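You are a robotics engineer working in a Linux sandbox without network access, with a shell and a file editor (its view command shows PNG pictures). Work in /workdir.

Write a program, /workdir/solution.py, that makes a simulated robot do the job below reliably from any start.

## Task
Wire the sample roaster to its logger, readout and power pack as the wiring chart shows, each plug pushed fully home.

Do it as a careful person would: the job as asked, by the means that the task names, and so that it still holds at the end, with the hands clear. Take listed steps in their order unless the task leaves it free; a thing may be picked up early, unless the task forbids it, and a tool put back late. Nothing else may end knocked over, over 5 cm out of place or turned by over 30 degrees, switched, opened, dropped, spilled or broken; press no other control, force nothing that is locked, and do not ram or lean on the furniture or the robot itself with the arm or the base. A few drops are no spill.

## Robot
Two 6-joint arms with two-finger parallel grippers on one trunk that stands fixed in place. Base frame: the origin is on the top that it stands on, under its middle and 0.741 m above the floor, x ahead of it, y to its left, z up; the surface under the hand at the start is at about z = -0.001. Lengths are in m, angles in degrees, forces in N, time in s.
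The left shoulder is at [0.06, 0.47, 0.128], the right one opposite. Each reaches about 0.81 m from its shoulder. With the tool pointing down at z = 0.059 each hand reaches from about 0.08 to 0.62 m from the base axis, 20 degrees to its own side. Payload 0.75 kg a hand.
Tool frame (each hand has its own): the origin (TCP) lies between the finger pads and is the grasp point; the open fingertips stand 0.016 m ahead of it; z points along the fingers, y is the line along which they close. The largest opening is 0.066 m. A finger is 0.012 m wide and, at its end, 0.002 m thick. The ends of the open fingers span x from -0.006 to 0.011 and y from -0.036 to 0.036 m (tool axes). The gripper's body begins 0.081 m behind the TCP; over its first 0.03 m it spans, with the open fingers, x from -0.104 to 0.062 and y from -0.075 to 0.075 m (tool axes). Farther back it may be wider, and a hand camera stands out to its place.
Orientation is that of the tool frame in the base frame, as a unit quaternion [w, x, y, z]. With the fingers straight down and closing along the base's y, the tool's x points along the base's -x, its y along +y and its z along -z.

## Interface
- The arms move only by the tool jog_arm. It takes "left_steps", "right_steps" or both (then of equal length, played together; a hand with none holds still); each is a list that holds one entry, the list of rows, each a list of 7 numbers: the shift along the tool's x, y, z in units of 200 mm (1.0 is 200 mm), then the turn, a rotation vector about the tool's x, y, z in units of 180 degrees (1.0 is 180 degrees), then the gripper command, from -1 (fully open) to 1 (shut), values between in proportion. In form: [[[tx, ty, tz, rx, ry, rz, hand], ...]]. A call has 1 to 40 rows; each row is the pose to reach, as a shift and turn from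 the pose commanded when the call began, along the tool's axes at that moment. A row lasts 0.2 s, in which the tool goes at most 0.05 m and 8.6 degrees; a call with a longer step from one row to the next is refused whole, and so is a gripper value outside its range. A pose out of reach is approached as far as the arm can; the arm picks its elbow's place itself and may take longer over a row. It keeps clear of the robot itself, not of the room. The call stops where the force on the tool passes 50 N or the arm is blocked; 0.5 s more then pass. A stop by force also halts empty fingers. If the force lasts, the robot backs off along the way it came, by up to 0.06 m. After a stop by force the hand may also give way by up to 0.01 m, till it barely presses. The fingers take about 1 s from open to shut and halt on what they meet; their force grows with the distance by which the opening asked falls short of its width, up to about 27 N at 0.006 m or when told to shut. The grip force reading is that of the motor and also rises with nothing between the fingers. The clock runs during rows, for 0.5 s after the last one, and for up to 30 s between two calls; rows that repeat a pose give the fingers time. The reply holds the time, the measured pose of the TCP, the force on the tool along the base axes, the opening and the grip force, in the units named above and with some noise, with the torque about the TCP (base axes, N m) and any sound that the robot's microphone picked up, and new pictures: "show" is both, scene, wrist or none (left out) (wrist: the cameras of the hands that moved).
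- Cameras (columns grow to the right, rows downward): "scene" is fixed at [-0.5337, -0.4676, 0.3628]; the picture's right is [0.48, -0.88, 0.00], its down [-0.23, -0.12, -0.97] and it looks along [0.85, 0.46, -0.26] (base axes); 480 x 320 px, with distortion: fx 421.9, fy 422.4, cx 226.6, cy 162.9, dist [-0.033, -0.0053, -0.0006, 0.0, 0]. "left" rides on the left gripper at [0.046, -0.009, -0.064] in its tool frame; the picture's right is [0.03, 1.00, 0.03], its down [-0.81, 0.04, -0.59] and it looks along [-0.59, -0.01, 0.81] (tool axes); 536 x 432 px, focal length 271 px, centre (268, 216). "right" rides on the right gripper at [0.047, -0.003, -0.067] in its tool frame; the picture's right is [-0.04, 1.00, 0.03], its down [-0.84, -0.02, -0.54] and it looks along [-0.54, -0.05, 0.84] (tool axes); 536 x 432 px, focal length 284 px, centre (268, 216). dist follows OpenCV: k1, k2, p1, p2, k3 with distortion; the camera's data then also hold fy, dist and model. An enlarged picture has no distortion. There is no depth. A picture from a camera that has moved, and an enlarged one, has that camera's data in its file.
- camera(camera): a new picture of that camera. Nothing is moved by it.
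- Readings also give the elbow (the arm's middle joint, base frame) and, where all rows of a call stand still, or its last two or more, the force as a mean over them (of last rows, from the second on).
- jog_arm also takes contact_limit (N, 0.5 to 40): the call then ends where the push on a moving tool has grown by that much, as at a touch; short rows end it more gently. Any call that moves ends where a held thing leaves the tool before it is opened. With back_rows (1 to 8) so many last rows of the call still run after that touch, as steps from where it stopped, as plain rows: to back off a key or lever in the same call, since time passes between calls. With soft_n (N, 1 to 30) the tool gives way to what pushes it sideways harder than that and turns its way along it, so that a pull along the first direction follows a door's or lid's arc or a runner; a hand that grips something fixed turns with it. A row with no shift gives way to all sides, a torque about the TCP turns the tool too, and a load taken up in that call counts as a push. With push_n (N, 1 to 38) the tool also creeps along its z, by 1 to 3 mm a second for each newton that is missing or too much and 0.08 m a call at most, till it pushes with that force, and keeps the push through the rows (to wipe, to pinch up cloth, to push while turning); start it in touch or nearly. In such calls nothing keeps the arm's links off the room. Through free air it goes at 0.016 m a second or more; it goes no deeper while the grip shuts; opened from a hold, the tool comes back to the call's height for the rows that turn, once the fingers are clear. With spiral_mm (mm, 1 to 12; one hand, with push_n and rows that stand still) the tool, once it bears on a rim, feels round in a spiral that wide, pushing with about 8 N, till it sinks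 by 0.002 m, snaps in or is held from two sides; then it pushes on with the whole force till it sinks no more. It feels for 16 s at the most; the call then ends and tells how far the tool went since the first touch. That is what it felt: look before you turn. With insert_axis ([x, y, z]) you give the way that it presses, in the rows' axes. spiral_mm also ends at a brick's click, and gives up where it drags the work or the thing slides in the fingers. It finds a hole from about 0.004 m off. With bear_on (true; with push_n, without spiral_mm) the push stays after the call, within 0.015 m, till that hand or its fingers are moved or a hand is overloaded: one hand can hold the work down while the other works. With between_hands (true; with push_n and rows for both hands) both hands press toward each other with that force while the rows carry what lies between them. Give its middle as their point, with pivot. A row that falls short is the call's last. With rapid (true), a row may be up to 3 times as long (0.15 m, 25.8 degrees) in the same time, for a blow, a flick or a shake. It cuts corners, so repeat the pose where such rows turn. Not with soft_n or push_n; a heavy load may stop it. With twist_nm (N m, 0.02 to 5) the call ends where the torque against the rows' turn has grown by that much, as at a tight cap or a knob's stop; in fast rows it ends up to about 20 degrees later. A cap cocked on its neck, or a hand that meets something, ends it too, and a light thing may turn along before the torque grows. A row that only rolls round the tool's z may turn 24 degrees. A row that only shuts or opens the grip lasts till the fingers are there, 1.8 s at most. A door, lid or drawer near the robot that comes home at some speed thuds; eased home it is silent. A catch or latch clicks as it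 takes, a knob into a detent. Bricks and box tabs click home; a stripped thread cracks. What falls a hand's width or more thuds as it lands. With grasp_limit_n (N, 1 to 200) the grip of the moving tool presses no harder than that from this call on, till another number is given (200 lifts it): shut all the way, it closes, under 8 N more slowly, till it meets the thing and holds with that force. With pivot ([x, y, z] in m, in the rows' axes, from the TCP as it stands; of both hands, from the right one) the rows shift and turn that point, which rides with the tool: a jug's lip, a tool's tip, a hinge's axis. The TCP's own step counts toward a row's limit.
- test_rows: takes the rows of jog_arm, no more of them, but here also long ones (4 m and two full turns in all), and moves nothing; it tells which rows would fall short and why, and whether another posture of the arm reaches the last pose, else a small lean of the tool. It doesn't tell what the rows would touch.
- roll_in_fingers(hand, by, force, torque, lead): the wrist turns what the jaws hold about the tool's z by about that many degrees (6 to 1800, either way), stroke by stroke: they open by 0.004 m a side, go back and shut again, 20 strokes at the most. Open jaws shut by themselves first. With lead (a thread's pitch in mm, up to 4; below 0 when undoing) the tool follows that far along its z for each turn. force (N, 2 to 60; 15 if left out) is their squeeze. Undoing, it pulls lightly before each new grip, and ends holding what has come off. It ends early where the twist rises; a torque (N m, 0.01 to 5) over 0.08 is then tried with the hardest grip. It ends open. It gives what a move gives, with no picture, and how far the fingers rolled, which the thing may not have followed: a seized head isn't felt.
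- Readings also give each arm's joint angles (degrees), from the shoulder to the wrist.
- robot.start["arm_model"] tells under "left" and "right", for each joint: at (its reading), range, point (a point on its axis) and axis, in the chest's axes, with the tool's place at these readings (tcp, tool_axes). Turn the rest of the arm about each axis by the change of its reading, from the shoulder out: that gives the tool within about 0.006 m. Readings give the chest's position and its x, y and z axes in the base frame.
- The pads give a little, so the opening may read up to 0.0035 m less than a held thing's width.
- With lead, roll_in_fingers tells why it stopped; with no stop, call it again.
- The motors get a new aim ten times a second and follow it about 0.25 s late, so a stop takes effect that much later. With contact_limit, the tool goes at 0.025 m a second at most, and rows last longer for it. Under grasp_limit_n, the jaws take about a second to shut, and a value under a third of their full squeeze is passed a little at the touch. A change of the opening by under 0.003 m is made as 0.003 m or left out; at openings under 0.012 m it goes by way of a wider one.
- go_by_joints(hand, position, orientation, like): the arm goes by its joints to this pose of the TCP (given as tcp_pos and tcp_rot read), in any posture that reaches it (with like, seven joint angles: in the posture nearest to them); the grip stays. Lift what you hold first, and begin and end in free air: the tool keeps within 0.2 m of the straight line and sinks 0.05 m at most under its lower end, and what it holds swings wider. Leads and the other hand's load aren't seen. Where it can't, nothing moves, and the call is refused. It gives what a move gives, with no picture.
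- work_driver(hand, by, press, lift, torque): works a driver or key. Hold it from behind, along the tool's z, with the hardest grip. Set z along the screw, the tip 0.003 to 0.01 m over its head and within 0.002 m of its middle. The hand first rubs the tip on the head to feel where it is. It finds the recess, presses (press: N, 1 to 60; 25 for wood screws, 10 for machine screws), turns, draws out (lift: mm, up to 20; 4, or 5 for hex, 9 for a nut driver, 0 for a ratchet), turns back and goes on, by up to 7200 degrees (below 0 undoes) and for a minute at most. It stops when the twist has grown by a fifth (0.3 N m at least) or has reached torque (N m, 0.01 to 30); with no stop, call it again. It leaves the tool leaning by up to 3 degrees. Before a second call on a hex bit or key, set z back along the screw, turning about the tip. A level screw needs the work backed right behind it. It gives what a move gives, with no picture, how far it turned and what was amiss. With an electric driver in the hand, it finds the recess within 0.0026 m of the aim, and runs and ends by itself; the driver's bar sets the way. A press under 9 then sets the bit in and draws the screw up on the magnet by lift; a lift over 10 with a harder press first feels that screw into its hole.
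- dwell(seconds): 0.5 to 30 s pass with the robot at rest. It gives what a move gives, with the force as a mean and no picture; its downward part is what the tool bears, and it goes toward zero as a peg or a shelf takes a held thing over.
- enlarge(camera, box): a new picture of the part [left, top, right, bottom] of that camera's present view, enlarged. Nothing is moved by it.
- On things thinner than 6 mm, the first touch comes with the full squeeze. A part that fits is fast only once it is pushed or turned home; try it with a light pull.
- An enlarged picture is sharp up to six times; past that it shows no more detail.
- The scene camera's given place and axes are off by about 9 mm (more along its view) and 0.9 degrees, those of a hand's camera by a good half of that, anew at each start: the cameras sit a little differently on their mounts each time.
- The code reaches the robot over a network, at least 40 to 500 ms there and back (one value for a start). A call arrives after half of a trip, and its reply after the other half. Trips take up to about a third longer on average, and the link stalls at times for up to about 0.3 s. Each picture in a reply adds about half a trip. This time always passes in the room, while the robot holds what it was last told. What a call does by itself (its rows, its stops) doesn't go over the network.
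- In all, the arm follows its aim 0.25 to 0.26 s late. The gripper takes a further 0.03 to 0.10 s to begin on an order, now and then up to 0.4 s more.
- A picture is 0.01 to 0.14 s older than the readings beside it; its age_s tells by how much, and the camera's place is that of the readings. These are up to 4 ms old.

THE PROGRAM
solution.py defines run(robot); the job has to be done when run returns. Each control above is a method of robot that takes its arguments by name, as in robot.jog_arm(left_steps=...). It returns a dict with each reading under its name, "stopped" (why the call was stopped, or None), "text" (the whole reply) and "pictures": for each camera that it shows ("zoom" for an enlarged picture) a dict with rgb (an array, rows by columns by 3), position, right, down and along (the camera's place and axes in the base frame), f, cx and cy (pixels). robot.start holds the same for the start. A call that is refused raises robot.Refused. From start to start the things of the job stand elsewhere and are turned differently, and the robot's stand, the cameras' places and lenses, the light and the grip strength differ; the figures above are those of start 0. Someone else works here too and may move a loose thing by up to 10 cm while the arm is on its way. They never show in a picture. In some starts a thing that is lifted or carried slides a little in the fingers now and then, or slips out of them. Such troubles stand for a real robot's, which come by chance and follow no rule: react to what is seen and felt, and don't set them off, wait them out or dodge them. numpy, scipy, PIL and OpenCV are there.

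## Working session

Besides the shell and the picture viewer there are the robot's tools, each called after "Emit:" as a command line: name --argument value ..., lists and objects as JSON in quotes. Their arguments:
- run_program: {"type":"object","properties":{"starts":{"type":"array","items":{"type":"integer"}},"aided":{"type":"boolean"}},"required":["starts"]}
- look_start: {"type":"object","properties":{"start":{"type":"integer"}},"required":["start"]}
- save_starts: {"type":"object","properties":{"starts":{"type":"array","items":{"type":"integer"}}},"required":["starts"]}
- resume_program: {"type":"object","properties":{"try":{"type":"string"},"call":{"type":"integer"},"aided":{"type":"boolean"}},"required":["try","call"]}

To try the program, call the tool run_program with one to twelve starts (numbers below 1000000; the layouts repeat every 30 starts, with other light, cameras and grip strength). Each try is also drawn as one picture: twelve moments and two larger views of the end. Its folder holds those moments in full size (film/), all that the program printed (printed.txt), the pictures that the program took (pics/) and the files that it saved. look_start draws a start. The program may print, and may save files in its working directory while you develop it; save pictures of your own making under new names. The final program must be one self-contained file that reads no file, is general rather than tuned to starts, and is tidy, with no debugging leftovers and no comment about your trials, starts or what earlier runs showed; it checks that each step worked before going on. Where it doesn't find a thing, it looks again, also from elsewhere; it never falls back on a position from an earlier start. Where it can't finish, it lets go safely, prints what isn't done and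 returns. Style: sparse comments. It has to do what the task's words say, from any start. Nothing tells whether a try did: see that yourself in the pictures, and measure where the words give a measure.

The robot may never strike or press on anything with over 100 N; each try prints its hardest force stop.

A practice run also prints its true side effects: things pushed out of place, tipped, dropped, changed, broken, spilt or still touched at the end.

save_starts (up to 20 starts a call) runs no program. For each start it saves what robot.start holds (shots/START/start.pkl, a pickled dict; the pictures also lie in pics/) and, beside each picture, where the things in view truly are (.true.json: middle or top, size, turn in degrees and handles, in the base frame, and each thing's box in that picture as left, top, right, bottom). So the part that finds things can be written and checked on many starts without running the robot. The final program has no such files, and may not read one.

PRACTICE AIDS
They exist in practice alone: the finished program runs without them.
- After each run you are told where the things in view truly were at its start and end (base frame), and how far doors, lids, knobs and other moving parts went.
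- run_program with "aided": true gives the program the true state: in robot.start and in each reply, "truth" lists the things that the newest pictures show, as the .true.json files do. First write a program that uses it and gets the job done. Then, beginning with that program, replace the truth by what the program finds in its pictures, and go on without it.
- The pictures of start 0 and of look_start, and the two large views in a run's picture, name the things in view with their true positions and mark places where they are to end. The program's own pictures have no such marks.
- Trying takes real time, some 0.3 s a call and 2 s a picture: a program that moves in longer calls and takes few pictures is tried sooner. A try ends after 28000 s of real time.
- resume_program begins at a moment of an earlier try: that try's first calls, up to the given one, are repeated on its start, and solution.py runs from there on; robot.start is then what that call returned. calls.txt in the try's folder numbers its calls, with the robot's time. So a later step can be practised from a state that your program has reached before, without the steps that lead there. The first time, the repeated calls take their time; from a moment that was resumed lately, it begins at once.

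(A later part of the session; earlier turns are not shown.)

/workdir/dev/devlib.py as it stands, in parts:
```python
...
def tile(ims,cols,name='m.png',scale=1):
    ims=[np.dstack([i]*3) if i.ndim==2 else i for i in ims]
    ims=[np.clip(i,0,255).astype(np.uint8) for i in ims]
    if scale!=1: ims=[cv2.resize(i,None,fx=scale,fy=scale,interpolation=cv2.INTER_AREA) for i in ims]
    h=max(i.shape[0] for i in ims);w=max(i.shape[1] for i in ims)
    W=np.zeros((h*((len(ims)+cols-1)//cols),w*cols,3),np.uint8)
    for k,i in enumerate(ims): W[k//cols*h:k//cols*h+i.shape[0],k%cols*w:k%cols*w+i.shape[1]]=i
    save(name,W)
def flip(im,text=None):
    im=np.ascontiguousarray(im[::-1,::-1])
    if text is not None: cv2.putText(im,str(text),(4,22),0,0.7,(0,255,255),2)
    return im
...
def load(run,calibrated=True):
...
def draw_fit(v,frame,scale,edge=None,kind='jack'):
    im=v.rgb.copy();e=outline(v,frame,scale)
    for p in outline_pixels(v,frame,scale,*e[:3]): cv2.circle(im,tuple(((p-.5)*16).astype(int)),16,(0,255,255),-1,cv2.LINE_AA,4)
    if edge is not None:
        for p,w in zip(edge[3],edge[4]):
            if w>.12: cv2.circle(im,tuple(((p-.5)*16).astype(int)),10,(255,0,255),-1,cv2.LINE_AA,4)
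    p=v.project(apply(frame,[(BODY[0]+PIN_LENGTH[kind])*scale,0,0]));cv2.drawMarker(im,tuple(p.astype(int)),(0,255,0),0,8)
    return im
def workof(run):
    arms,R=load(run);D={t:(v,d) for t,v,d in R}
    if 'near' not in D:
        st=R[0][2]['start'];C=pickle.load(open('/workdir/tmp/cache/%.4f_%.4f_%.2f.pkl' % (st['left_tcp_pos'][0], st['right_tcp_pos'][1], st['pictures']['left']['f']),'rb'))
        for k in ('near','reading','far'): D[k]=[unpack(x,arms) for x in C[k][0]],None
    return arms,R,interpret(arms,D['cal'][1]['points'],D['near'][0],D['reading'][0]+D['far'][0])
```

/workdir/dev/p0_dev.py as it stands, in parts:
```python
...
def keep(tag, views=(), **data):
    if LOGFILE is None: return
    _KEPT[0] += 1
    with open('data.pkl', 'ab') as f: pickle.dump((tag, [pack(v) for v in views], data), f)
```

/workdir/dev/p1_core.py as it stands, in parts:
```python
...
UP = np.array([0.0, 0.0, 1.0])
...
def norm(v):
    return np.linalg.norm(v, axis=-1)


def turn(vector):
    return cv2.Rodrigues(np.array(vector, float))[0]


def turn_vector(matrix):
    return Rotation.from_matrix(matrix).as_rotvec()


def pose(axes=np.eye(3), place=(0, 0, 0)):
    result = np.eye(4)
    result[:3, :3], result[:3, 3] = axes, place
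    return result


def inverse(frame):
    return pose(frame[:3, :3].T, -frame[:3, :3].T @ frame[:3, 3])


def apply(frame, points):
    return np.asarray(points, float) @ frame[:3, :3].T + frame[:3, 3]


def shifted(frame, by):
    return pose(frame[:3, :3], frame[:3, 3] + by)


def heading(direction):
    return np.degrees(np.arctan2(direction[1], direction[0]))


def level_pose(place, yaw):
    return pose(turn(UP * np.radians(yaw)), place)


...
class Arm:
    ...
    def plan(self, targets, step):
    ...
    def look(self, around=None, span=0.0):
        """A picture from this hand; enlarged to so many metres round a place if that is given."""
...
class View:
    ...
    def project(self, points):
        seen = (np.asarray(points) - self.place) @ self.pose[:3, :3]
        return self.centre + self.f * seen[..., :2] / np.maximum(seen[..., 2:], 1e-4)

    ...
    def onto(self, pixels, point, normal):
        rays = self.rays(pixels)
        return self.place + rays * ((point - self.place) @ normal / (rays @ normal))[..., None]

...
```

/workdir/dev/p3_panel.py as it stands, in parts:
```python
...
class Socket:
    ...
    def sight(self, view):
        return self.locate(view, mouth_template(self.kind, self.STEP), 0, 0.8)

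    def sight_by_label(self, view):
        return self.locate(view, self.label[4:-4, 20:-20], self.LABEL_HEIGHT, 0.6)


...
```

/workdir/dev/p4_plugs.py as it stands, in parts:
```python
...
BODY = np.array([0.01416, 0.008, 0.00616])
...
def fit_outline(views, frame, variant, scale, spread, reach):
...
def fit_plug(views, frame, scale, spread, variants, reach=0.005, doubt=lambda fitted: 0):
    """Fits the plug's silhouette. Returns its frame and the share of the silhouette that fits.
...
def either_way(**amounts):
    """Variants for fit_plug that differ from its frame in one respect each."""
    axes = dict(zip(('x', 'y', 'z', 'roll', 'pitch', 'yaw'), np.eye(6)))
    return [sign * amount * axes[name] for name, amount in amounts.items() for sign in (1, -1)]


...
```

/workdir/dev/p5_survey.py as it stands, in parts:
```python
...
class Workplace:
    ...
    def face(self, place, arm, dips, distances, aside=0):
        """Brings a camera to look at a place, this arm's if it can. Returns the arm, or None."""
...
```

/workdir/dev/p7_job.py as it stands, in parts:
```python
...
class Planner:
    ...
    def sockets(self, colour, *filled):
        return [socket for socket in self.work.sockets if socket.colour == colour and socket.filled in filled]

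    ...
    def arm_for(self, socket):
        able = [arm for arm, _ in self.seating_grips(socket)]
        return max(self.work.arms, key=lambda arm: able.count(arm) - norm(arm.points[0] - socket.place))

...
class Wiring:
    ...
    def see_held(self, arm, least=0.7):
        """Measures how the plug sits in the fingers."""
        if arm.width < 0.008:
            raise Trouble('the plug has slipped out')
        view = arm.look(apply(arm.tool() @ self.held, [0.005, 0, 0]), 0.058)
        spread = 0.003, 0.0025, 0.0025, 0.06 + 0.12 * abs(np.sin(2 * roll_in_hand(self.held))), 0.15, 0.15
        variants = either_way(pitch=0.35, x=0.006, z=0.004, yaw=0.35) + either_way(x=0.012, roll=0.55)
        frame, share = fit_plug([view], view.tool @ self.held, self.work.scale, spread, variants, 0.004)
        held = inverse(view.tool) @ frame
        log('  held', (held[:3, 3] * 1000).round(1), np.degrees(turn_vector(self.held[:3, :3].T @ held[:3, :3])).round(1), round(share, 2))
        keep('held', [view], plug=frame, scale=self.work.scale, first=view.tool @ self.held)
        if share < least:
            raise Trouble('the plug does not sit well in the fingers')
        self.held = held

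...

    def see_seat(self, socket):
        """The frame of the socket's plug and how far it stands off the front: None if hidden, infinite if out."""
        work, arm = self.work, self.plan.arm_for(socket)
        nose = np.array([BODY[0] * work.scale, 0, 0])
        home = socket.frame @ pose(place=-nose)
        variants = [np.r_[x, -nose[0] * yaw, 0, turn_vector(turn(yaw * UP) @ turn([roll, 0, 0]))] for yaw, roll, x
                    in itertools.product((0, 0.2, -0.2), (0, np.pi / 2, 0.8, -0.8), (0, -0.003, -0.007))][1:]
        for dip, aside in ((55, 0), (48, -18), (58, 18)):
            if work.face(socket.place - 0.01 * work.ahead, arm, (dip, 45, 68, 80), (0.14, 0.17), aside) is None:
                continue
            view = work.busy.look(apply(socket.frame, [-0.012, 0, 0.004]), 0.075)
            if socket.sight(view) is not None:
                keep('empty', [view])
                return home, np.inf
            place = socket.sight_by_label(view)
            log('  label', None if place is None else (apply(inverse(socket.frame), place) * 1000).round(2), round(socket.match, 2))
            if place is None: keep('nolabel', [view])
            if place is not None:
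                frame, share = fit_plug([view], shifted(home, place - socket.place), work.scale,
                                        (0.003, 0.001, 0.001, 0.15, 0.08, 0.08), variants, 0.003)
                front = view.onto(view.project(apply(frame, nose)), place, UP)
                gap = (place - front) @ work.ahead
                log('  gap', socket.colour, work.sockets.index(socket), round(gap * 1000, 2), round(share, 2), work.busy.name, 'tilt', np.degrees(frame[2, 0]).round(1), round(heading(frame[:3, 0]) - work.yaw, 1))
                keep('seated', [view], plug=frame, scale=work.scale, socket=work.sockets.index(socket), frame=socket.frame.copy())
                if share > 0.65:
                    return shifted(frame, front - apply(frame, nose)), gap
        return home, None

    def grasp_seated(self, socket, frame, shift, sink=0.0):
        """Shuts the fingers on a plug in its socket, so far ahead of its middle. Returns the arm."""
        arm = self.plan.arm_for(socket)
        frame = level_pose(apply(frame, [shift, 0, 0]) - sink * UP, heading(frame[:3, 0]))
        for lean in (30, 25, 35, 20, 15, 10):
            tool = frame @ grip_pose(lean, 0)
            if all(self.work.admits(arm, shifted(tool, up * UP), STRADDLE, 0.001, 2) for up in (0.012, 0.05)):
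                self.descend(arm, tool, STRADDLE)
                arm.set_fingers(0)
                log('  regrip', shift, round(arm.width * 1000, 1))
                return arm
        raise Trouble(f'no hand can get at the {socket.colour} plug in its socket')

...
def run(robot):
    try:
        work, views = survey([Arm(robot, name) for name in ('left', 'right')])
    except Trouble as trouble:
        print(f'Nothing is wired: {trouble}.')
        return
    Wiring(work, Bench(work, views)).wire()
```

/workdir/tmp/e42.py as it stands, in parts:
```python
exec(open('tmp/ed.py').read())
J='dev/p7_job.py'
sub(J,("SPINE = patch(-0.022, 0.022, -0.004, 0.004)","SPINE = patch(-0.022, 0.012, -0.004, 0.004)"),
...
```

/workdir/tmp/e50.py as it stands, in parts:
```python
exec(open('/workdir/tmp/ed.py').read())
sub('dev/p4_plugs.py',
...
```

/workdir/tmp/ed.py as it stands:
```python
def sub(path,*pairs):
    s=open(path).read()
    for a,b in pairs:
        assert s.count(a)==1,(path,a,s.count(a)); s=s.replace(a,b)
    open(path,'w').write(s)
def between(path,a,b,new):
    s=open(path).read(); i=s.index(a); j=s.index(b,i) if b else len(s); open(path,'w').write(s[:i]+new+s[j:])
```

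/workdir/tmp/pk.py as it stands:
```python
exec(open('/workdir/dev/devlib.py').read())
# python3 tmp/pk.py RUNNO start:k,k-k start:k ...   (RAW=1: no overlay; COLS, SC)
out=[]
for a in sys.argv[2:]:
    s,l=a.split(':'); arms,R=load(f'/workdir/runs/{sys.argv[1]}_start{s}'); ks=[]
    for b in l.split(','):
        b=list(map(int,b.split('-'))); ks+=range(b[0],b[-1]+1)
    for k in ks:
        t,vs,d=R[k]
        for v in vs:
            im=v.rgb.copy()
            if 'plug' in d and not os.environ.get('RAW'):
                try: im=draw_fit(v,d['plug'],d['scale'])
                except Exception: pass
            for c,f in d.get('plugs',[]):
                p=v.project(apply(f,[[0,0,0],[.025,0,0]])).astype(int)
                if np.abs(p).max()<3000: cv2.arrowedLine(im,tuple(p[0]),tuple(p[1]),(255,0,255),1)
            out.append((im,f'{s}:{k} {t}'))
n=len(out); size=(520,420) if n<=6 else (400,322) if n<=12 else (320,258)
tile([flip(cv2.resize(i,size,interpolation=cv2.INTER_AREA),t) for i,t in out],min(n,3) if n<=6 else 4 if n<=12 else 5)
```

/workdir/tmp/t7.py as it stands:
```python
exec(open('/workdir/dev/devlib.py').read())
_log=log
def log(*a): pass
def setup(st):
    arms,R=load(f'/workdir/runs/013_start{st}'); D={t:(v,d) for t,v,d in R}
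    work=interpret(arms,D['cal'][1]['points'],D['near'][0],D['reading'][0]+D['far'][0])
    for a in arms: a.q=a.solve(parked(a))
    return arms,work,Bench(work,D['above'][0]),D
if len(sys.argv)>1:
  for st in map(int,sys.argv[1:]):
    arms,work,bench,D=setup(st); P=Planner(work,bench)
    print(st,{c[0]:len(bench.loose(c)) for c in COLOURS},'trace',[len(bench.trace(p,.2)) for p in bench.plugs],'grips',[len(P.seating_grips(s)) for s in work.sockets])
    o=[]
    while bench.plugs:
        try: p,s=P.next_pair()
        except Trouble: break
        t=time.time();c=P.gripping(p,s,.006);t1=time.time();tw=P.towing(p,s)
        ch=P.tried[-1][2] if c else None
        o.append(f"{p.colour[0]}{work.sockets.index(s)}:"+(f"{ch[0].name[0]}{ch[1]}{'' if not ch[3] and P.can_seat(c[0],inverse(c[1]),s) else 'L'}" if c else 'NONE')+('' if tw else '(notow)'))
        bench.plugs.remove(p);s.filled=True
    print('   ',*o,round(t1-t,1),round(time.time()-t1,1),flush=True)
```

```bash
cd /workdir && cat > tmp/e51.py <<'E'
exec(open('/workdir/tmp/ed.py').read())
sub('dev/p7_job.py',
("""        frame, share = fit_plug([view], view.tool @ self.held, self.work.scale, spread, variants, 0.004)
""","""        expected = view.tool @ self.held
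        frame, share = fit_plug([view], expected, self.work.scale, spread, variants, 0.004,
                                lambda fitted: min(0.4 * norm((fitted - expected)[:3, 0]), 0.08))
"""))
between('dev/p7_job.py','    def see_seat(self','    def grasp_seated(','''    def fit_seated(self, view, mouth):
        """The frame of the plug in the socket with that frame, its gap to the front and the share that fits."""
        nose = np.array([BODY[0] * self.work.scale, 0, 0])
        variants = [np.r_[x, -nose[0] * yaw, 0, turn_vector(turn(yaw * UP) @ turn([roll, 0, 0]))] for yaw, roll, x
                    in itertools.product((0, 0.2, -0.2), (0, np.pi / 2, 0.8, -0.8), (0, -0.003, -0.007))][1:]

        def front(frame):
            return view.onto(view.project(apply(frame, nose)), mouth[:3, 3], UP)

        def gap(frame):
            return -apply(inverse(mouth), front(frame))[0]

        frame, share = fit_plug([view], mouth @ pose(place=-nose), self.work.scale,
                                (0.003, 0.001, 0.001, 0.15, 0.08, 0.08), variants, 0.003,
                                lambda fitted: 0.25 * (gap(fitted) < -0.0012))
        return shifted(frame, front(frame) - apply(frame, nose)), gap(frame), share

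    def see_seat(self, socket):
        """The frame of the socket's plug and how far it stands off the front: None if hidden, infinite if out."""
        work, arm = self.work, self.plan.arm_for(socket)
        home = shifted(socket.frame, -BODY[0] * work.scale * work.ahead)
        for dip, aside in ((55, 0), (48, -18), (58, 18)):
            if work.face(socket.place - 0.01 * work.ahead, arm, (dip, 45, 68, 80), (0.14, 0.17), aside) is None:
                continue
            view = work.busy.look(apply(socket.frame, [-0.012, 0, 0.004]), 0.075)
            if socket.sight(view) is not None:
                keep('empty', [view])
                return home, np.inf
            place = socket.sight_by_label(view)
            log('  label', None if place is None else (apply(inverse(socket.frame), place) * 1000).round(2), round(socket.match, 2))
            if place is None: keep('nolabel', [view])
            if place is not None:
                frame, gap, share = self.fit_seated(view, pose(socket.frame[:3, :3], place))
                log('  gap', socket.colour, work.sockets.index(socket), round(gap * 1000, 2), round(share, 2), work.busy.name, 'tilt', np.degrees(frame[2, 0]).round(1), round(heading(frame[:3, 0]) - work.yaw, 1))
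                keep('seated', [view], plug=frame, scale=work.scale, socket=work.sockets.index(socket), frame=socket.frame.copy())
                if share > 0.65 and gap > -0.0015:
                    return frame, gap
        return home, None

''')
E
python3 tmp/e51.py && cat > tmp/h3.py <<'E'
exec(open('/workdir/dev/devlib.py').read())
def log(*a): pass
import multiprocessing
cv2.setNumThreads(1)
def one(run):
    arms,R,work=workof(run); rows=[]
    W=Wiring.__new__(Wiring); W.work=work
    for k,(t,vs,d) in enumerate(R):
        if t!='seated': continue
        v=vs[0]; s=work.sockets[d['socket']]; s.frame=d['frame']
        place=s.sight_by_label(v)
        old=(place-v.onto(v.project(apply(d['plug'],[BODY[0]*work.scale,0,0])),place,UP))@work.ahead
        fr,gap,sh=W.fit_seated(v,pose(s.frame[:3,:3],place))
        rows.append((run[-12:],k,d['socket'],sh,old*1000,gap*1000))
    return rows
with multiprocessing.Pool(2) as p: rows=sum(p.map(one,sorted(glob.glob(f'/workdir/runs/{sys.argv[1]}_*'))),[])
print(len(rows),'share',np.percentile([r[3] for r in rows],[0,5,25,50]),'gap',np.percentile([r[5] for r in rows],[0,5,50,90,99]))
for r in rows:
    if abs(r[4]-r[5])>0.3 or r[3]<0.78 or r[5]<-0.5: print(*r[:3],*np.round(r[3:],2))
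E
time OMP_NUM_THREADS=1 python3 -W ignore tmp/h3.py 020; python3 -W ignore tmp/pk.py 020 138:68,70 
```

```text
236 share [0.7273 0.9765 1.     1.    ] gap [-1.1626 -0.2441  0.0726  0.3861  0.6425]
020_start133 149 2 0.97 -1.08 -1.08
020_start133 199 2 0.99 -1.11 -1.11
020_start135 74 9 0.75 -2.66 -1.16
020_start135 107 9 0.78 -2.64 -1.08
020_start136 78 9 0.79 -2.5 -1.08
020_start136 110 9 0.76 -2.57 -0.8
020_start139 81 9 0.8 -2.58 -1.16
020_start139 137 9 0.77 -2.69 -1.05
020_start143 109 9 0.75 -2.49 -0.99
020_start143 345 9 0.73 -2.54 -1.09
real	0m39.884s
user	1m8.943s
sys	0m1.910s
```

View /workdir/tmp/m.png

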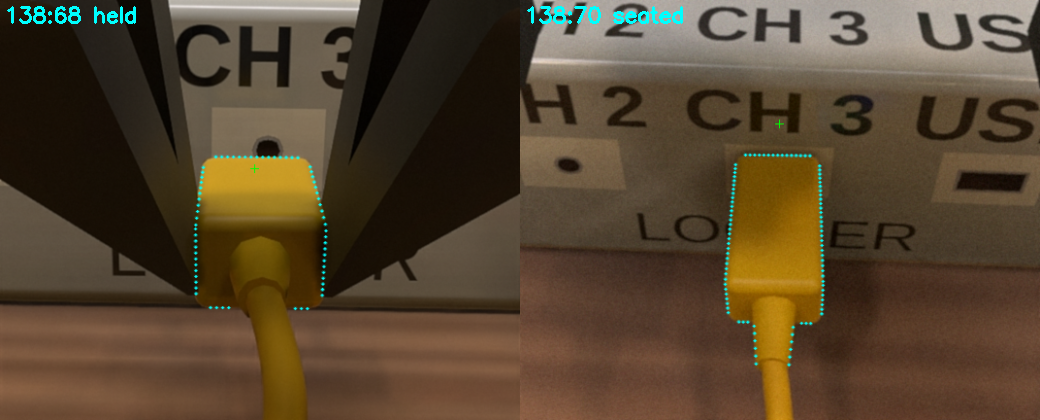

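```bash
cd /workdir && grep -E '^\[ (68|69|70)\]' runs/020_start138/log.txt | cut -c1-120 | head -14; cat > tmp/h4.py <<'E'
exec(open('/workdir/dev/devlib.py').read())
ims=[]
arms,R=load('/workdir/runs/020_start138')
t,vs,d=R[68]; v=vs[0]; first=d['first']
for n,var in enumerate([np.zeros(6)]+either_way(pitch=0.35, x=0.006, z=0.004, yaw=0.35)):
    fr,sh=fit_outline([v],first,pose(turn(var[3:]),var[:3]),d['scale'],np.array((0.003, 0.0025, 0.0025, 0.06, 0.15, 0.15)),0.004)
    rel=inverse(first)@fr
    print('  ',var,round(sh,2),(rel[:3,3]*1000).round(1),np.degrees(turn_vector(rel[:3,:3])).round(1))
    if n==0: ims.append(flip(draw_fit(v,fr,d['scale'])))
def log(*a): pass
for st,k in ((135,74),(143,109)):
    arms,R,work=workof(f'/workdir/runs/020_start{st}')
    W=Wiring.__new__(Wiring); W.work=work
    t,vs,d=R[k]; v=vs[0]; s=work.sockets[d['socket']]; s.frame=d['frame']
    fr,gap,sh=W.fit_seated(v,pose(s.frame[:3,:3],s.sight_by_label(v)))
    ims+=[flip(v.rgb),flip(draw_fit(v,fr,d['scale']))]
tile(ims,3)
E
python3 -W ignore tmp/h4.py
```

```text
[ 68]   miss [ 0.5 -1.2  0.2]
[ 68]   shut 15.1 roll 0.01
[ 68]   held [-5.1  0.3 22.4] [-0.1 -4.5  0.5] 0.91
[ 70]   sight [ 0.   -0.21  0.75] 0.82
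[ 70]     before [-3.1  0.3 -0.8] for 0.0 -0.0 0.0
[ 70]     advance [ 2.3 -0.1 -0.2] for 0.0 -0.0 0.0
[ 70]       f [-2. -3. -2.] [-10.  34.  -3.] [ 36. -70.   2.]
[ 70]     press 10 [10.2  0.2 -0.5] 
[ 70]       f [-4. -2.  0.] [ 0.  9. -2.] [ 44. -89.   4.]
[ 70]     press 10.0 [14.4 -0.2 -0.7] *
[ 70]    ~ 529.8 ['stopped in row 5 (left hand): the arm was blocked;  one']
[ 70]       f [-1.  5. -3.] [-0.  0. -0.] [ 53. -82.   3.]
[ 70]     home 17.5 [15.2 -0.5 -1.9] *
[ 70]   label [ 0.    0.13 -0.49] 0.92
   [0. 0. 0. 0. 0. 0.] 0.85 [ 0.6  0.4 -1.2] [ 0.1 -3.5  0.1]
   [0.   0.   0.   0.   0.35 0.  ] 0.54 [ 0.1  0.2 -0.7] [-1.  24.6  3.9]
   [-0.   -0.   -0.   -0.   -0.35 -0.  ] 0.8 [ 1.3  0.4 -1.4] [ 0.3 -4.   0.5]
   [0.006 0.    0.    0.    0.    0.   ] 0.91 [ 2.6  0.3 -1.8] [-0.  -4.4  0.5]
   [-0.006 -0.    -0.    -0.    -0.    -0.   ] 0.85 [-0.5  0.5 -0.9] [ 0.2 -2.9  0.2]
   [0.    0.    0.004 0.    0.    0.   ] 0.83 [ 0.3  0.4 -1.1] [ 0.2 -3.3  0.1]
   [-0.    -0.    -0.004 -0.    -0.    -0.   ] 0.8 [ 1.5  0.4 -1.5] [ 0.3 -4.   0.5]
   [0.   0.   0.   0.   0.   0.35] 0.9 [-0.7  0.4 -0.7] [-0.2 -2.5  2.7]
   [-0.   -0.   -0.   -0.   -0.   -0.35] 0.56 [-2.2  0.9 -0.6] [-1.2 -3.4 -8.1]
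```

View /workdir/tmp/m.png

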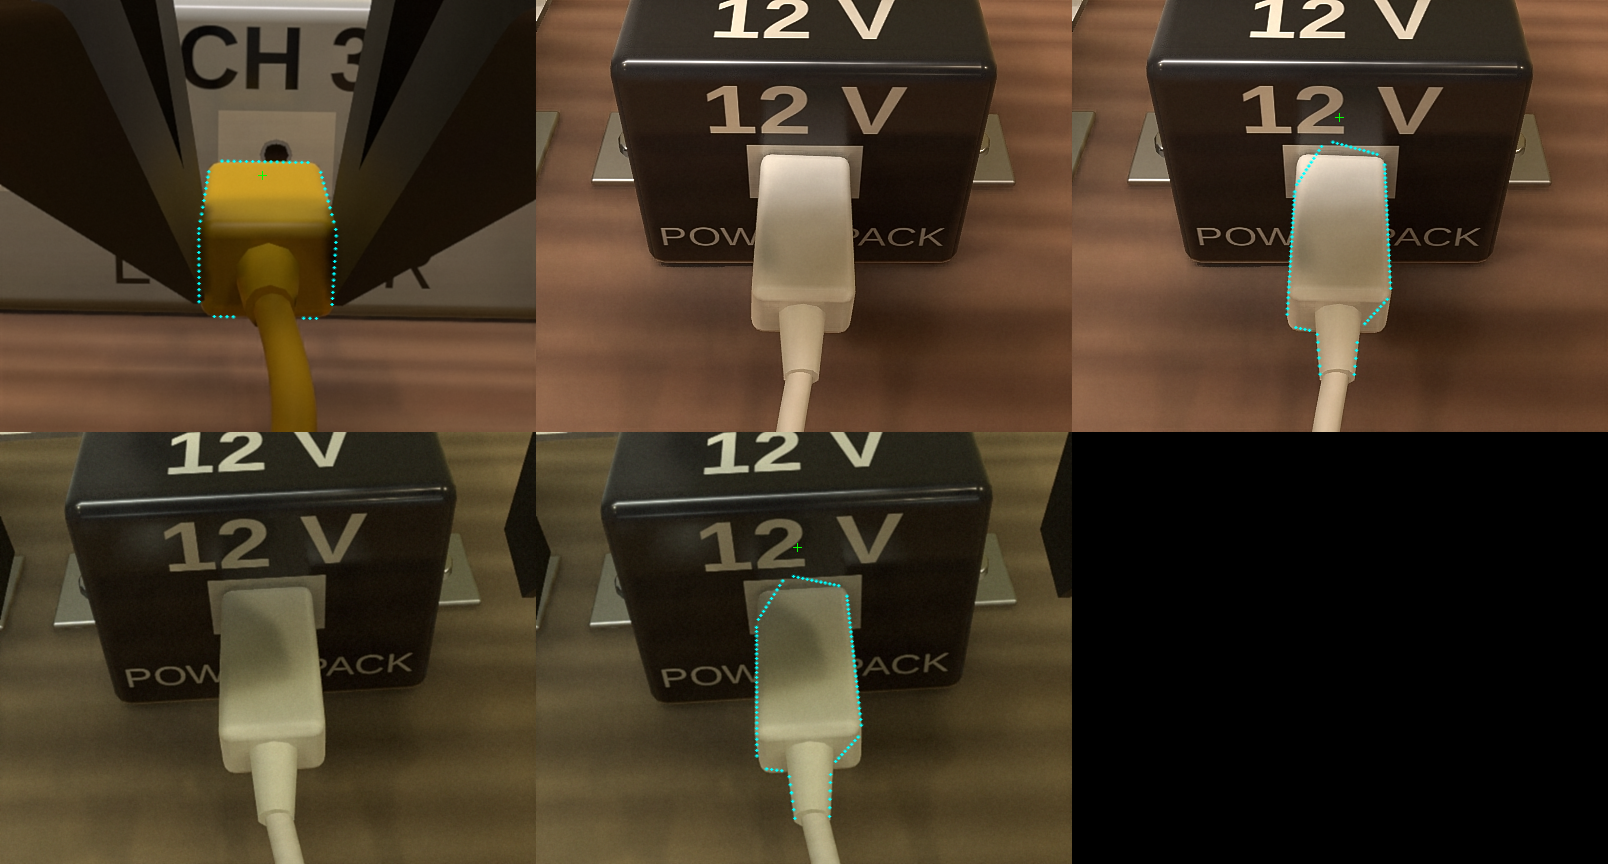

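```bash
cd /workdir && cat > tmp/e52.py <<'E'
exec(open('/workdir/tmp/ed.py').read())
sub('dev/p7_job.py',
("""        frame, share = fit_plug([view], mouth @ pose(place=-nose), self.work.scale,
                                (0.003, 0.001, 0.001, 0.15, 0.08, 0.08), variants, 0.003,
                                lambda fitted: 0.25 * (gap(fitted) < -0.0012))
""","""        frame, share = fit_plug([view], mouth @ pose(place=-nose), scale, spread, variants, 0.003)
        if gap(frame) < -0.001:
            # The outline has caught the edge of the socket's plate.
            frame = level_pose(mouth[:3, 3], heading(frame[:3, 0])) @ pose(place=-nose)
            frame, share = fit_plug([view], frame, scale, spread, either_way(x=0.0015)[1:], 0.001)
"""),
("""        nose = np.array([BODY[0] * self.work.scale, 0, 0])
        variants = [np.r_[x, -nose""","""        scale, spread = self.work.scale, (0.003, 0.001, 0.001, 0.15, 0.08, 0.08)
        nose = np.array([BODY[0] * scale, 0, 0])
        variants = [np.r_[x, -nose"""))
E
python3 tmp/e52.py && OMP_NUM_THREADS=1 python3 -W ignore tmp/h3.py 020; python3 -W ignore tmp/pk.py 020 133:147-149 
```

```text
236 share [0.4105 0.9894 1.     1.    ] gap [-0.956  -0.1751  0.076   0.3861  0.6425]
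020_start133 149 2 0.47 -1.08 -0.96
020_start133 199 2 0.41 -1.11 0.17
020_start135 74 9 0.98 -2.66 -0.09
020_start135 107 9 0.99 -2.64 -0.11
020_start136 78 9 0.99 -2.5 0.05
020_start136 110 9 1.0 -2.57 0.07
020_start139 81 9 1.0 -2.58 -0.05
020_start139 137 9 1.0 -2.69 -0.06
020_start143 109 9 0.89 -2.49 0.22
020_start143 345 9 0.96 -2.54 0.35
```

View /workdir/tmp/m.png

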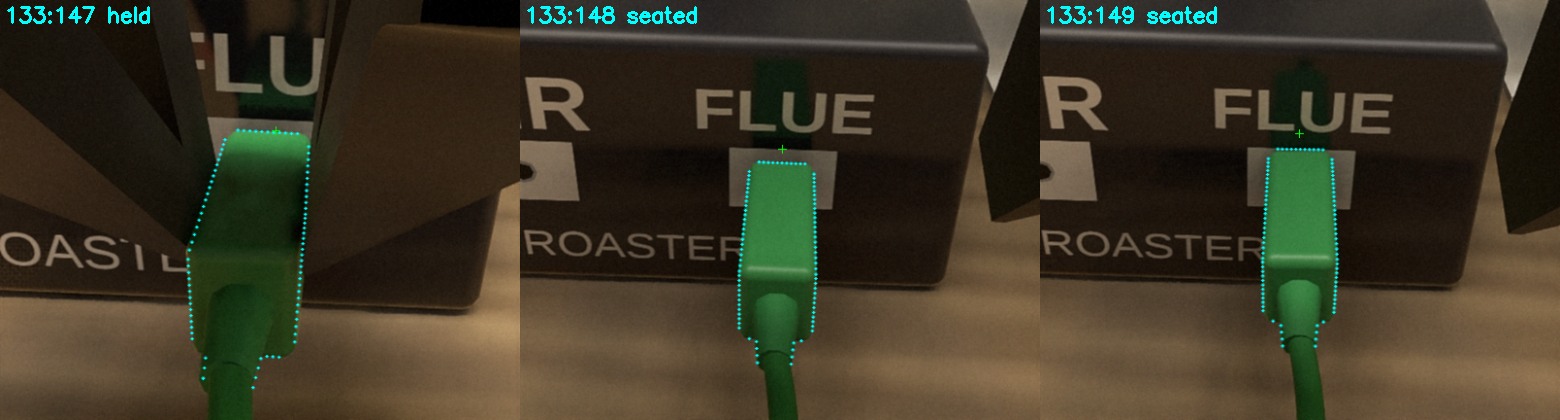

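```bash
cd /workdir && cat > tmp/e53.py <<'E'
exec(open('/workdir/tmp/ed.py').read())
sub('dev/p7_job.py',
("""            # The outline has caught the edge of the socket's plate.
            frame = level_pose(mouth[:3, 3], heading(frame[:3, 0])) @ pose(place=-nose)
            frame, share = fit_plug([view], frame, scale, spread, either_way(x=0.0015)[1:], 0.001)
""","""            # The outline may have caught the edge of the socket's plate.
            home = level_pose(mouth[:3, 3], heading(frame[:3, 0])) @ pose(place=-nose)
            close = fit_plug([view], home, scale, spread, either_way(x=0.0015)[1:], 0.001)
            frame, share = close if close[1] > share - 0.05 else (frame, share)
"""),("gap > -0.0015:","gap > -0.002:"))
E
python3 tmp/e53.py; python3 -W ignore tmp/ov.py 020 | cut -c1-420; grep -h "rake" runs/019_*/log.txt runs/020_*/log.txt | cut -c7- | sort | uniq -c
```

```text
132: g2L g2. g3.[~34blocked][~34blocked] r0. b8L b8. w9. w7^T r4..[~75blocked] y1[!82 slid]L y1. y5.[~98blocked] b6.[~105blocked] w7L w7.[~118blocked] ++++++++++
133:sss g2[!17 gone]sss r0.ssss r4.[~38force]s g2[!40 gone]sss g3Lsss b8.[~58force] b6^T b6^.[~70blocked] g3[!78 slid]L g3Rss g3R g3Rsss g3^T[!99 cordalone] g2[!107 slid]Ls g3R g3R g3L g3.[~129blocked]s w9Lsss g2.[~147blocked][~147blocked][~147blocked](behind)[~149blocked]sss y1L w9..[~165force] w7....[~175blocked] y1.. y5.[~190blocked] ++++++++++
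134: b8R b8R b8R b8Tss b8. b6.[~46blocked] g2.[~53force]sss g3T g3.[~66blocked] w9Lsss r0[!77 gone] r0?. r4.[~92blocked] w9..[~99force] w7.[~107blocked] y1.[~114force] y5.[~122blocked] ++++++++++
135:ss r0. b8L b8. b6.[~44blocked] g2. g3.[~59blocked] r4.[~66blocked]s w9. w7.[~82blocked] y1.s y5.[~98blocked] ++++++++++
136: b8..s b6.[~29blocked] g2R g2.s g3^T g3..[~53blocked] r0.ss r4.[~71blocked] w9. w7.[~86blocked] y1. y5.[~101blocked] ++++++++++
137: g2L g2. r0L g3.[~40blocked] b8. r0. b6.[~63blocked] r4.[~70blocked] w9..[~77force]s w7...?...?...[!90 notin]L w7.[~97blocked] y1.. y5.[~112blocked] ++++++++++
138: b8. w9T w9. b6^T g2[!40 gone]ss w7^T w7^T y1. w7^T y5.[~70blocked] w7.[~77blocked] r0. r4.[~92blocked] b6[~97left][!97 r-notthere]s b6..[~104blocked] g2. g3^T g3.[~123blocked] ++++++++++
139: b8.[~20force] r0. r4^.[~36blocked] b6.[~44blocked][~44blocked] g2.s y1T g3^T g3.[~69blocked] y1[!71 gone]sss w9.[~81force]sss w7.[~92blocked]sss y5.[~102blocked]ssssssssssss y1R y1T y1.. ++++++++++
140:s g2.[~21blocked][~21blocked][~21blocked](behind)[~23blocked][~23blocked] b8R b8R b8R b8.[~43force] g3^.[~51blocked] b6[!53 gone]ss r0. r4T r4.[~73blocked] w9.[~80force] w7.[~88blocked] b6....[~98blocked] y1.[~105force]ss y5.[~115blocked] ++++++++++
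141: g2L b8.s w9..s r0. g2.[~53blocked][~53blocked] g3^.[~62blocked] b6[!64 gone]s r4^T b6.[~75blocked] r4.[~82blocked] w7. y1. y5.[~105blocked][~105blocked] ++++++++++
142: b8R b8R b8R b8Tsss b8.s r0. b6.[~56blocked] w9. r4.[~71blocked] y1. y5.[~86blocked] g2. g3^T w7L g3..[~111blocked] w7..[~118blocked] ++++++++++
143:sss g2.[~23blocked] g3.[~31blocked] b8. w9^Lss w9Lsss b6.sss r0[!68 gone]sss r0Lsss r0.sss r4.[~99blocked]sss w9.sss y1.[~119blocked]ssss w7R w7R w7R w7R w7R w7R w7R w7R w7R w7R w7R w7R w7R w7R w7R w7R w7R w7R w7R w7R w7R w7Rss w7R w7R w7Rss w7Rss w7Rss w7R w7Rss w7Rss w7Rss w7Rss w7Rss w7R w7Rss w7Rss w7R w7R w7Rss w7Rss w7R w7R w7Rss w7Rss w7R w7R w7Rss w7R w7T[~304force][!304 r-notthere]s w7. y5L y5. b8. +++++
     13 rake -0.002 -20 right 24
      1 rake -0.002 0 left 30
      1 rake -0.002 0 right 24
      2 rake -0.004 -20 left 30
     35 rake -0.004 -20 right 24
      1 rake -0.004 0 left 30
      1 rake -0.004 0 right 24
      1 rake -0.006 -20 left 30
      1 rake -0.006 0 left 30
      1 rake 0.0 0 right 24
      1 rake 0.0 0 right 30
      1 rake 0.002 0 right 24
      1 rake 0.004 0 left 30
      1 rake 0.004 0 right 24
      1 rake 0.004 0 right 30
      1 rake 0.006 0 right 24
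      1 rake 0.008 0 left 24
      1 rake 0.008 0 right 30
      1 rake 0.01 0 right 24
      2 rake 0.012 0 right 24
      1 rake 0.014 0 right 24
      1 rake 0.016 0 left 30
      1 rake 0.016 0 right 24
      1 rake 0.018 0 left 24
      2 rake 0.018 0 right 24
```

```bash
cd /workdir && cat tmp/t9.py; cat tmp/story.py; for s in 133 134 140 142; do grep -E "inspect|rake|^\[...\] tow|grip " runs/020_start$s/log.txt | grep -B1 -A2 rake | cut -c1-110 | head -12; echo; done
```

```text
import sys; a=sys.argv[1:]; sys.argv=sys.argv[:1]
exec(open('/workdir/tmp/t7.py').read())
ims=[]
pal=np.array([[60,50,40],[255,0,0],[255,255,0],[0,200,0],[0,80,255],[255,255,255]],np.uint8)
for st in a:
    arms,work,bench,D=setup(st); P=Planner(work,bench)
    for p in bench.plugs:
        s=P.sockets(p.colour,False)[0 if p.frame[1,0]>0 else 1]
        if not P.gripping(p,s,.006):
            r,c=np.round((p.place[:2]-bench.CORNER)*1000).astype(int)
            im=cv2.resize(pal[bench.marks[r-50:r+50,c-50:c+50]],None,fx=2.5,fy=2.5,interpolation=0)
            ims.append(flip(im,f'{st}{p.colour[0]} {int(P.exposed(p))} {work.local(p.place)[0]:.3f} {"R"*bool(P.raking(p))}{"T"*bool(P.towing(p,s))}'))
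tile(ims,6)
import sys,re
# story.py RUNNO start 'green 2'
on=False;o=''
for l in open(f'/workdir/runs/{sys.argv[1]}_start{sys.argv[2]}/log.txt'):
    k=l[1:4].strip(); l=re.sub(r' +',' ',l[5:]).replace('[ ','[').replace(' ]',']').strip()
    if l.startswith('== next'):
        on=re.search(sys.argv[3],l)
        if on: o+=f'\n[{k}] '+l[8]+l[-1]
    elif on and not l.startswith(('hover','label','down','before','search')):
        l=re.sub(r'(\.\d{3})\d',r'\1',l).replace('inspect ','').replace('!! trouble the','!!').replace('False','F').replace('True','T').replace('winding','w')
        o+=' ; '+re.sub(r'^(red|green|blue|white|yellow) ','',l)[:75]
print(o)
[ 80] inspect green [ 0.461   0.0263 -0.0046] 95 0.92 d [-0.008  0.007]
[ 81] rake -0.006 -20 left 30
[ 86] inspect green [ 0.4598  0.026  -0.0042] 90 0.92 d [-0.009  0.007]
[ 87] rake -0.004 -20 left 30
[ 90] inspect green [ 0.4591  0.0267 -0.0041] 87 0.94 d [-0.01   0.007]
[ 91] rake -0.004 -20 left 30
[ 97] inspect green [ 0.4587  0.026  -0.0042] 85 0.9 d [-0.01   0.007]
[ 98] tow 0.28 35 right [-0.09  -0.133  0.   ] beyond 0.0
--
[111] inspect green [ 0.4626 -0.0385 -0.005 ] 72 0.55 d [-0.012  0.006]
[112] rake 0.0 0 right 24
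[114] inspect green [ 0.4375 -0.046  -0.0044] 68 0.95 d [-0.038  0.007]

[ 15] inspect blue [ 0.3599 -0.2975  0.0056] -100 0.91 d [-0.008  0.006]
[ 16] rake -0.004 0 right 24
[ 19] inspect blue [ 0.3581 -0.2984  0.006 ] -98 1.0 d [-0.01   0.006]
[ 20] rake -0.002 0 right 24
[ 23] inspect blue [ 0.3563 -0.2991  0.0059] -96 1.0 d [-0.011  0.006]
[ 24] rake 0.0 0 right 30
[ 27] inspect blue [ 0.353  -0.299   0.0062] -96 0.99 d [-0.015  0.007]
[ 28] tow 0.31 27 right [-0.16   0.001  0.   ] beyond 0.0

[ 26] inspect blue [ 0.4511 -0.4297 -0.0003] -78 0.98 d [-0.015  0.007]
[ 27] rake 0.002 0 right 24
[ 30] inspect blue [ 0.4469 -0.4315 -0.0008] -87 0.92 d [-0.019  0.007]
[ 31] rake 0.006 0 right 24
[ 34] inspect blue [ 0.4416 -0.4312 -0.0008] -92 0.92 d [-0.025  0.007]
[ 35] rake 0.012 0 right 24
[ 38] inspect blue [ 0.39   -0.4232 -0.0005] -112 0.94 d [-0.076  0.007]
[ 39] grip 0.02 right 25 0 False winding -111 hind 0.0

[ 15] inspect blue [ 0.3994 -0.3469 -0.0042] -88 0.9 d [-0.015  0.007]
[ 16] rake 0.004 0 right 30
[ 19] inspect blue [ 0.3982 -0.3471 -0.004 ] -89 1.0 d [-0.016  0.007]
[ 20] rake 0.004 0 right 24
[ 23] inspect blue [ 0.3952 -0.3473 -0.0039] -91 0.95 d [-0.019  0.007]
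[ 24] rake 0.008 0 right 30
[ 27] inspect blue [ 0.3939 -0.3473 -0.0039] -91 0.97 d [-0.02   0.007]
[ 28] tow 0.28 27 right [-0.042  0.206  0.   ] beyond 0.0
```

```bash
cd /workdir && python3 tmp/story.py 020 143 'white 7' | cut -c1-150 | awk 'NR<6 || NR%6==0 || NR>47'; cat tmp/t7.py tmp/s1.py
```

```text
[125] w7 ; [0.415 -0.403 -0.005] -68 0.97 d [-0.013 0.007] ; rake -0.004 -20 right 24
[128] w7 ; [0.415 -0.403 -0.005] -69 0.97 d [-0.013 0.008] ; rake -0.004 -20 right 24
[131] w7 ; [0.415 -0.403 -0.005] -69 0.97 d [-0.013 0.007] ; rake -0.004 -20 right 24
[134] w7 ; [0.415 -0.403 -0.005] -68 0.97 d [-0.013 0.007] ; rake -0.004 -20 right 24
[137] w7 ; [0.415 -0.403 -0.005] -68 0.97 d [-0.013 0.007] ; rake -0.004 -20 right 24
[155] w7 ; [0.415 -0.402 -0.005] -68 0.96 d [-0.014 0.007] ; rake -0.002 -20 right 24
[173] w7 ; [0.415 -0.401 -0.005] -68 0.98 d [-0.013 0.008] ; rake -0.002 -20 right 24
[193] w7 ; [0.415 -0.400 -0.005] -68 0.94 d [-0.013 0.007] ; rake -0.004 -20 right 24
[217] w7 ; [0.415 -0.399 -0.005] -68 0.93 d [-0.013 0.007] ; rake -0.002 -20 right 24
[245] w7 ; [0.415 -0.399 -0.005] -68 0.92 d [-0.013 0.007] ; rake -0.004 -20 right 24
[271] w7 ; [0.415 -0.398 -0.005] -68 0.93 d [-0.013 0.007] ; rake -0.002 -20 right 24
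[293] w7 ; [0.416 -0.398 -0.005] -68 0.92 d [-0.013 0.007] ; rake -0.004 -20 right 24
[298] w7 ; [0.415 -0.397 -0.005] -68 0.94 d [-0.013 0.008] ; rake -0.004 -20 right 24
[301] w7 ; [0.415 -0.397 -0.005] -68 0.94 d [-0.013 0.007] ; tow 0.19 9 right [-0.16 0.007 0.] beyond 0.0 ; cord 2.6 ; ~ 1920.3 ['heard: pop', "stoppe
[306] w7 ; [0.341 -0.359 -0.003] -35 0.94 d [-0.089 0.01] ; grip 0.02 right 25 0 F w -33 hind 0.0 ; miss [0.7 1. 0.7] ; shut 11.4 roll 1.32 ; held [3.
exec(open('/workdir/dev/devlib.py').read())
_log=log
def log(*a): pass
def setup(st):
    arms,R=load(f'/workdir/runs/013_start{st}'); D={t:(v,d) for t,v,d in R}
    work=interpret(arms,D['cal'][1]['points'],D['near'][0],D['reading'][0]+D['far'][0])
    for a in arms: a.q=a.solve(parked(a))
    return arms,work,Bench(work,D['above'][0]),D
if len(sys.argv)>1:
  for st in map(int,sys.argv[1:]):
    arms,work,bench,D=setup(st); P=Planner(work,bench)
    print(st,{c[0]:len(bench.loose(c)) for c in COLOURS},'trace',[len(bench.trace(p,.2)) for p in bench.plugs],'grips',[len(P.seating_grips(s)) for s in work.sockets])
    o=[]
    while bench.plugs:
        try: p,s=P.next_pair()
        except Trouble: break
        t=time.time();c=P.gripping(p,s,.006);t1=time.time();tw=P.towing(p,s)
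        ch=P.tried[-1][2] if c else None
        o.append(f"{p.colour[0]}{work.sockets.index(s)}:"+(f"{ch[0].name[0]}{ch[1]}{'' if not ch[3] and P.can_seat(c[0],inverse(c[1]),s) else 'L'}" if c else 'NONE')+('' if tw else '(notow)'))
        bench.plugs.remove(p);s.filled=True
    print('   ',*o,round(t1-t,1),round(time.time()-t1,1),flush=True)
exec(open('/workdir/dev/devlib.py').read())
def log(*a): pass
for st,k,si in ((132,80,1),(133,76,3),(133,105,2)):
    arms,R,work=workof(f'/workdir/runs/020_start{st}'); P=Planner(work,Bench(work,[]))
    t,vs,d=R[k]; v=vs[0]; arm=v.arm; held=inverse(v.tool)@d['plug']; s=work.sockets[si]
    far,home=(P.aim(s,held,[x,0,0]) for x in (-.024,PIN_LENGTH[s.kind]))
    q=arm.solve(home)
    print(st,t,arm.name,(held[:3,3]*1000).round(1),'lean',np.degrees(np.arcsin(home[:3,2]@work.ahead)).round(1),'far',arm.solve(far) is not None,'q',None if q is None else np.degrees(q).round(),None if q is None else work.clearance(arm,q,STRADDLE), [(a.name[0],round(np.degrees(np.arcsin(g[0,2])))) for a,g in P.seating_grips(s)])
    print('   leans ok', [l for l in range(0,60,2) if P.can_seat(arm,inverse(grip_pose(l,0)),s,0,0)])
```

```bash
cd /workdir && python3 -W ignore tmp/pk.py 020 143:125,126,303 133:79,80,98
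```

```text
(no output)
```

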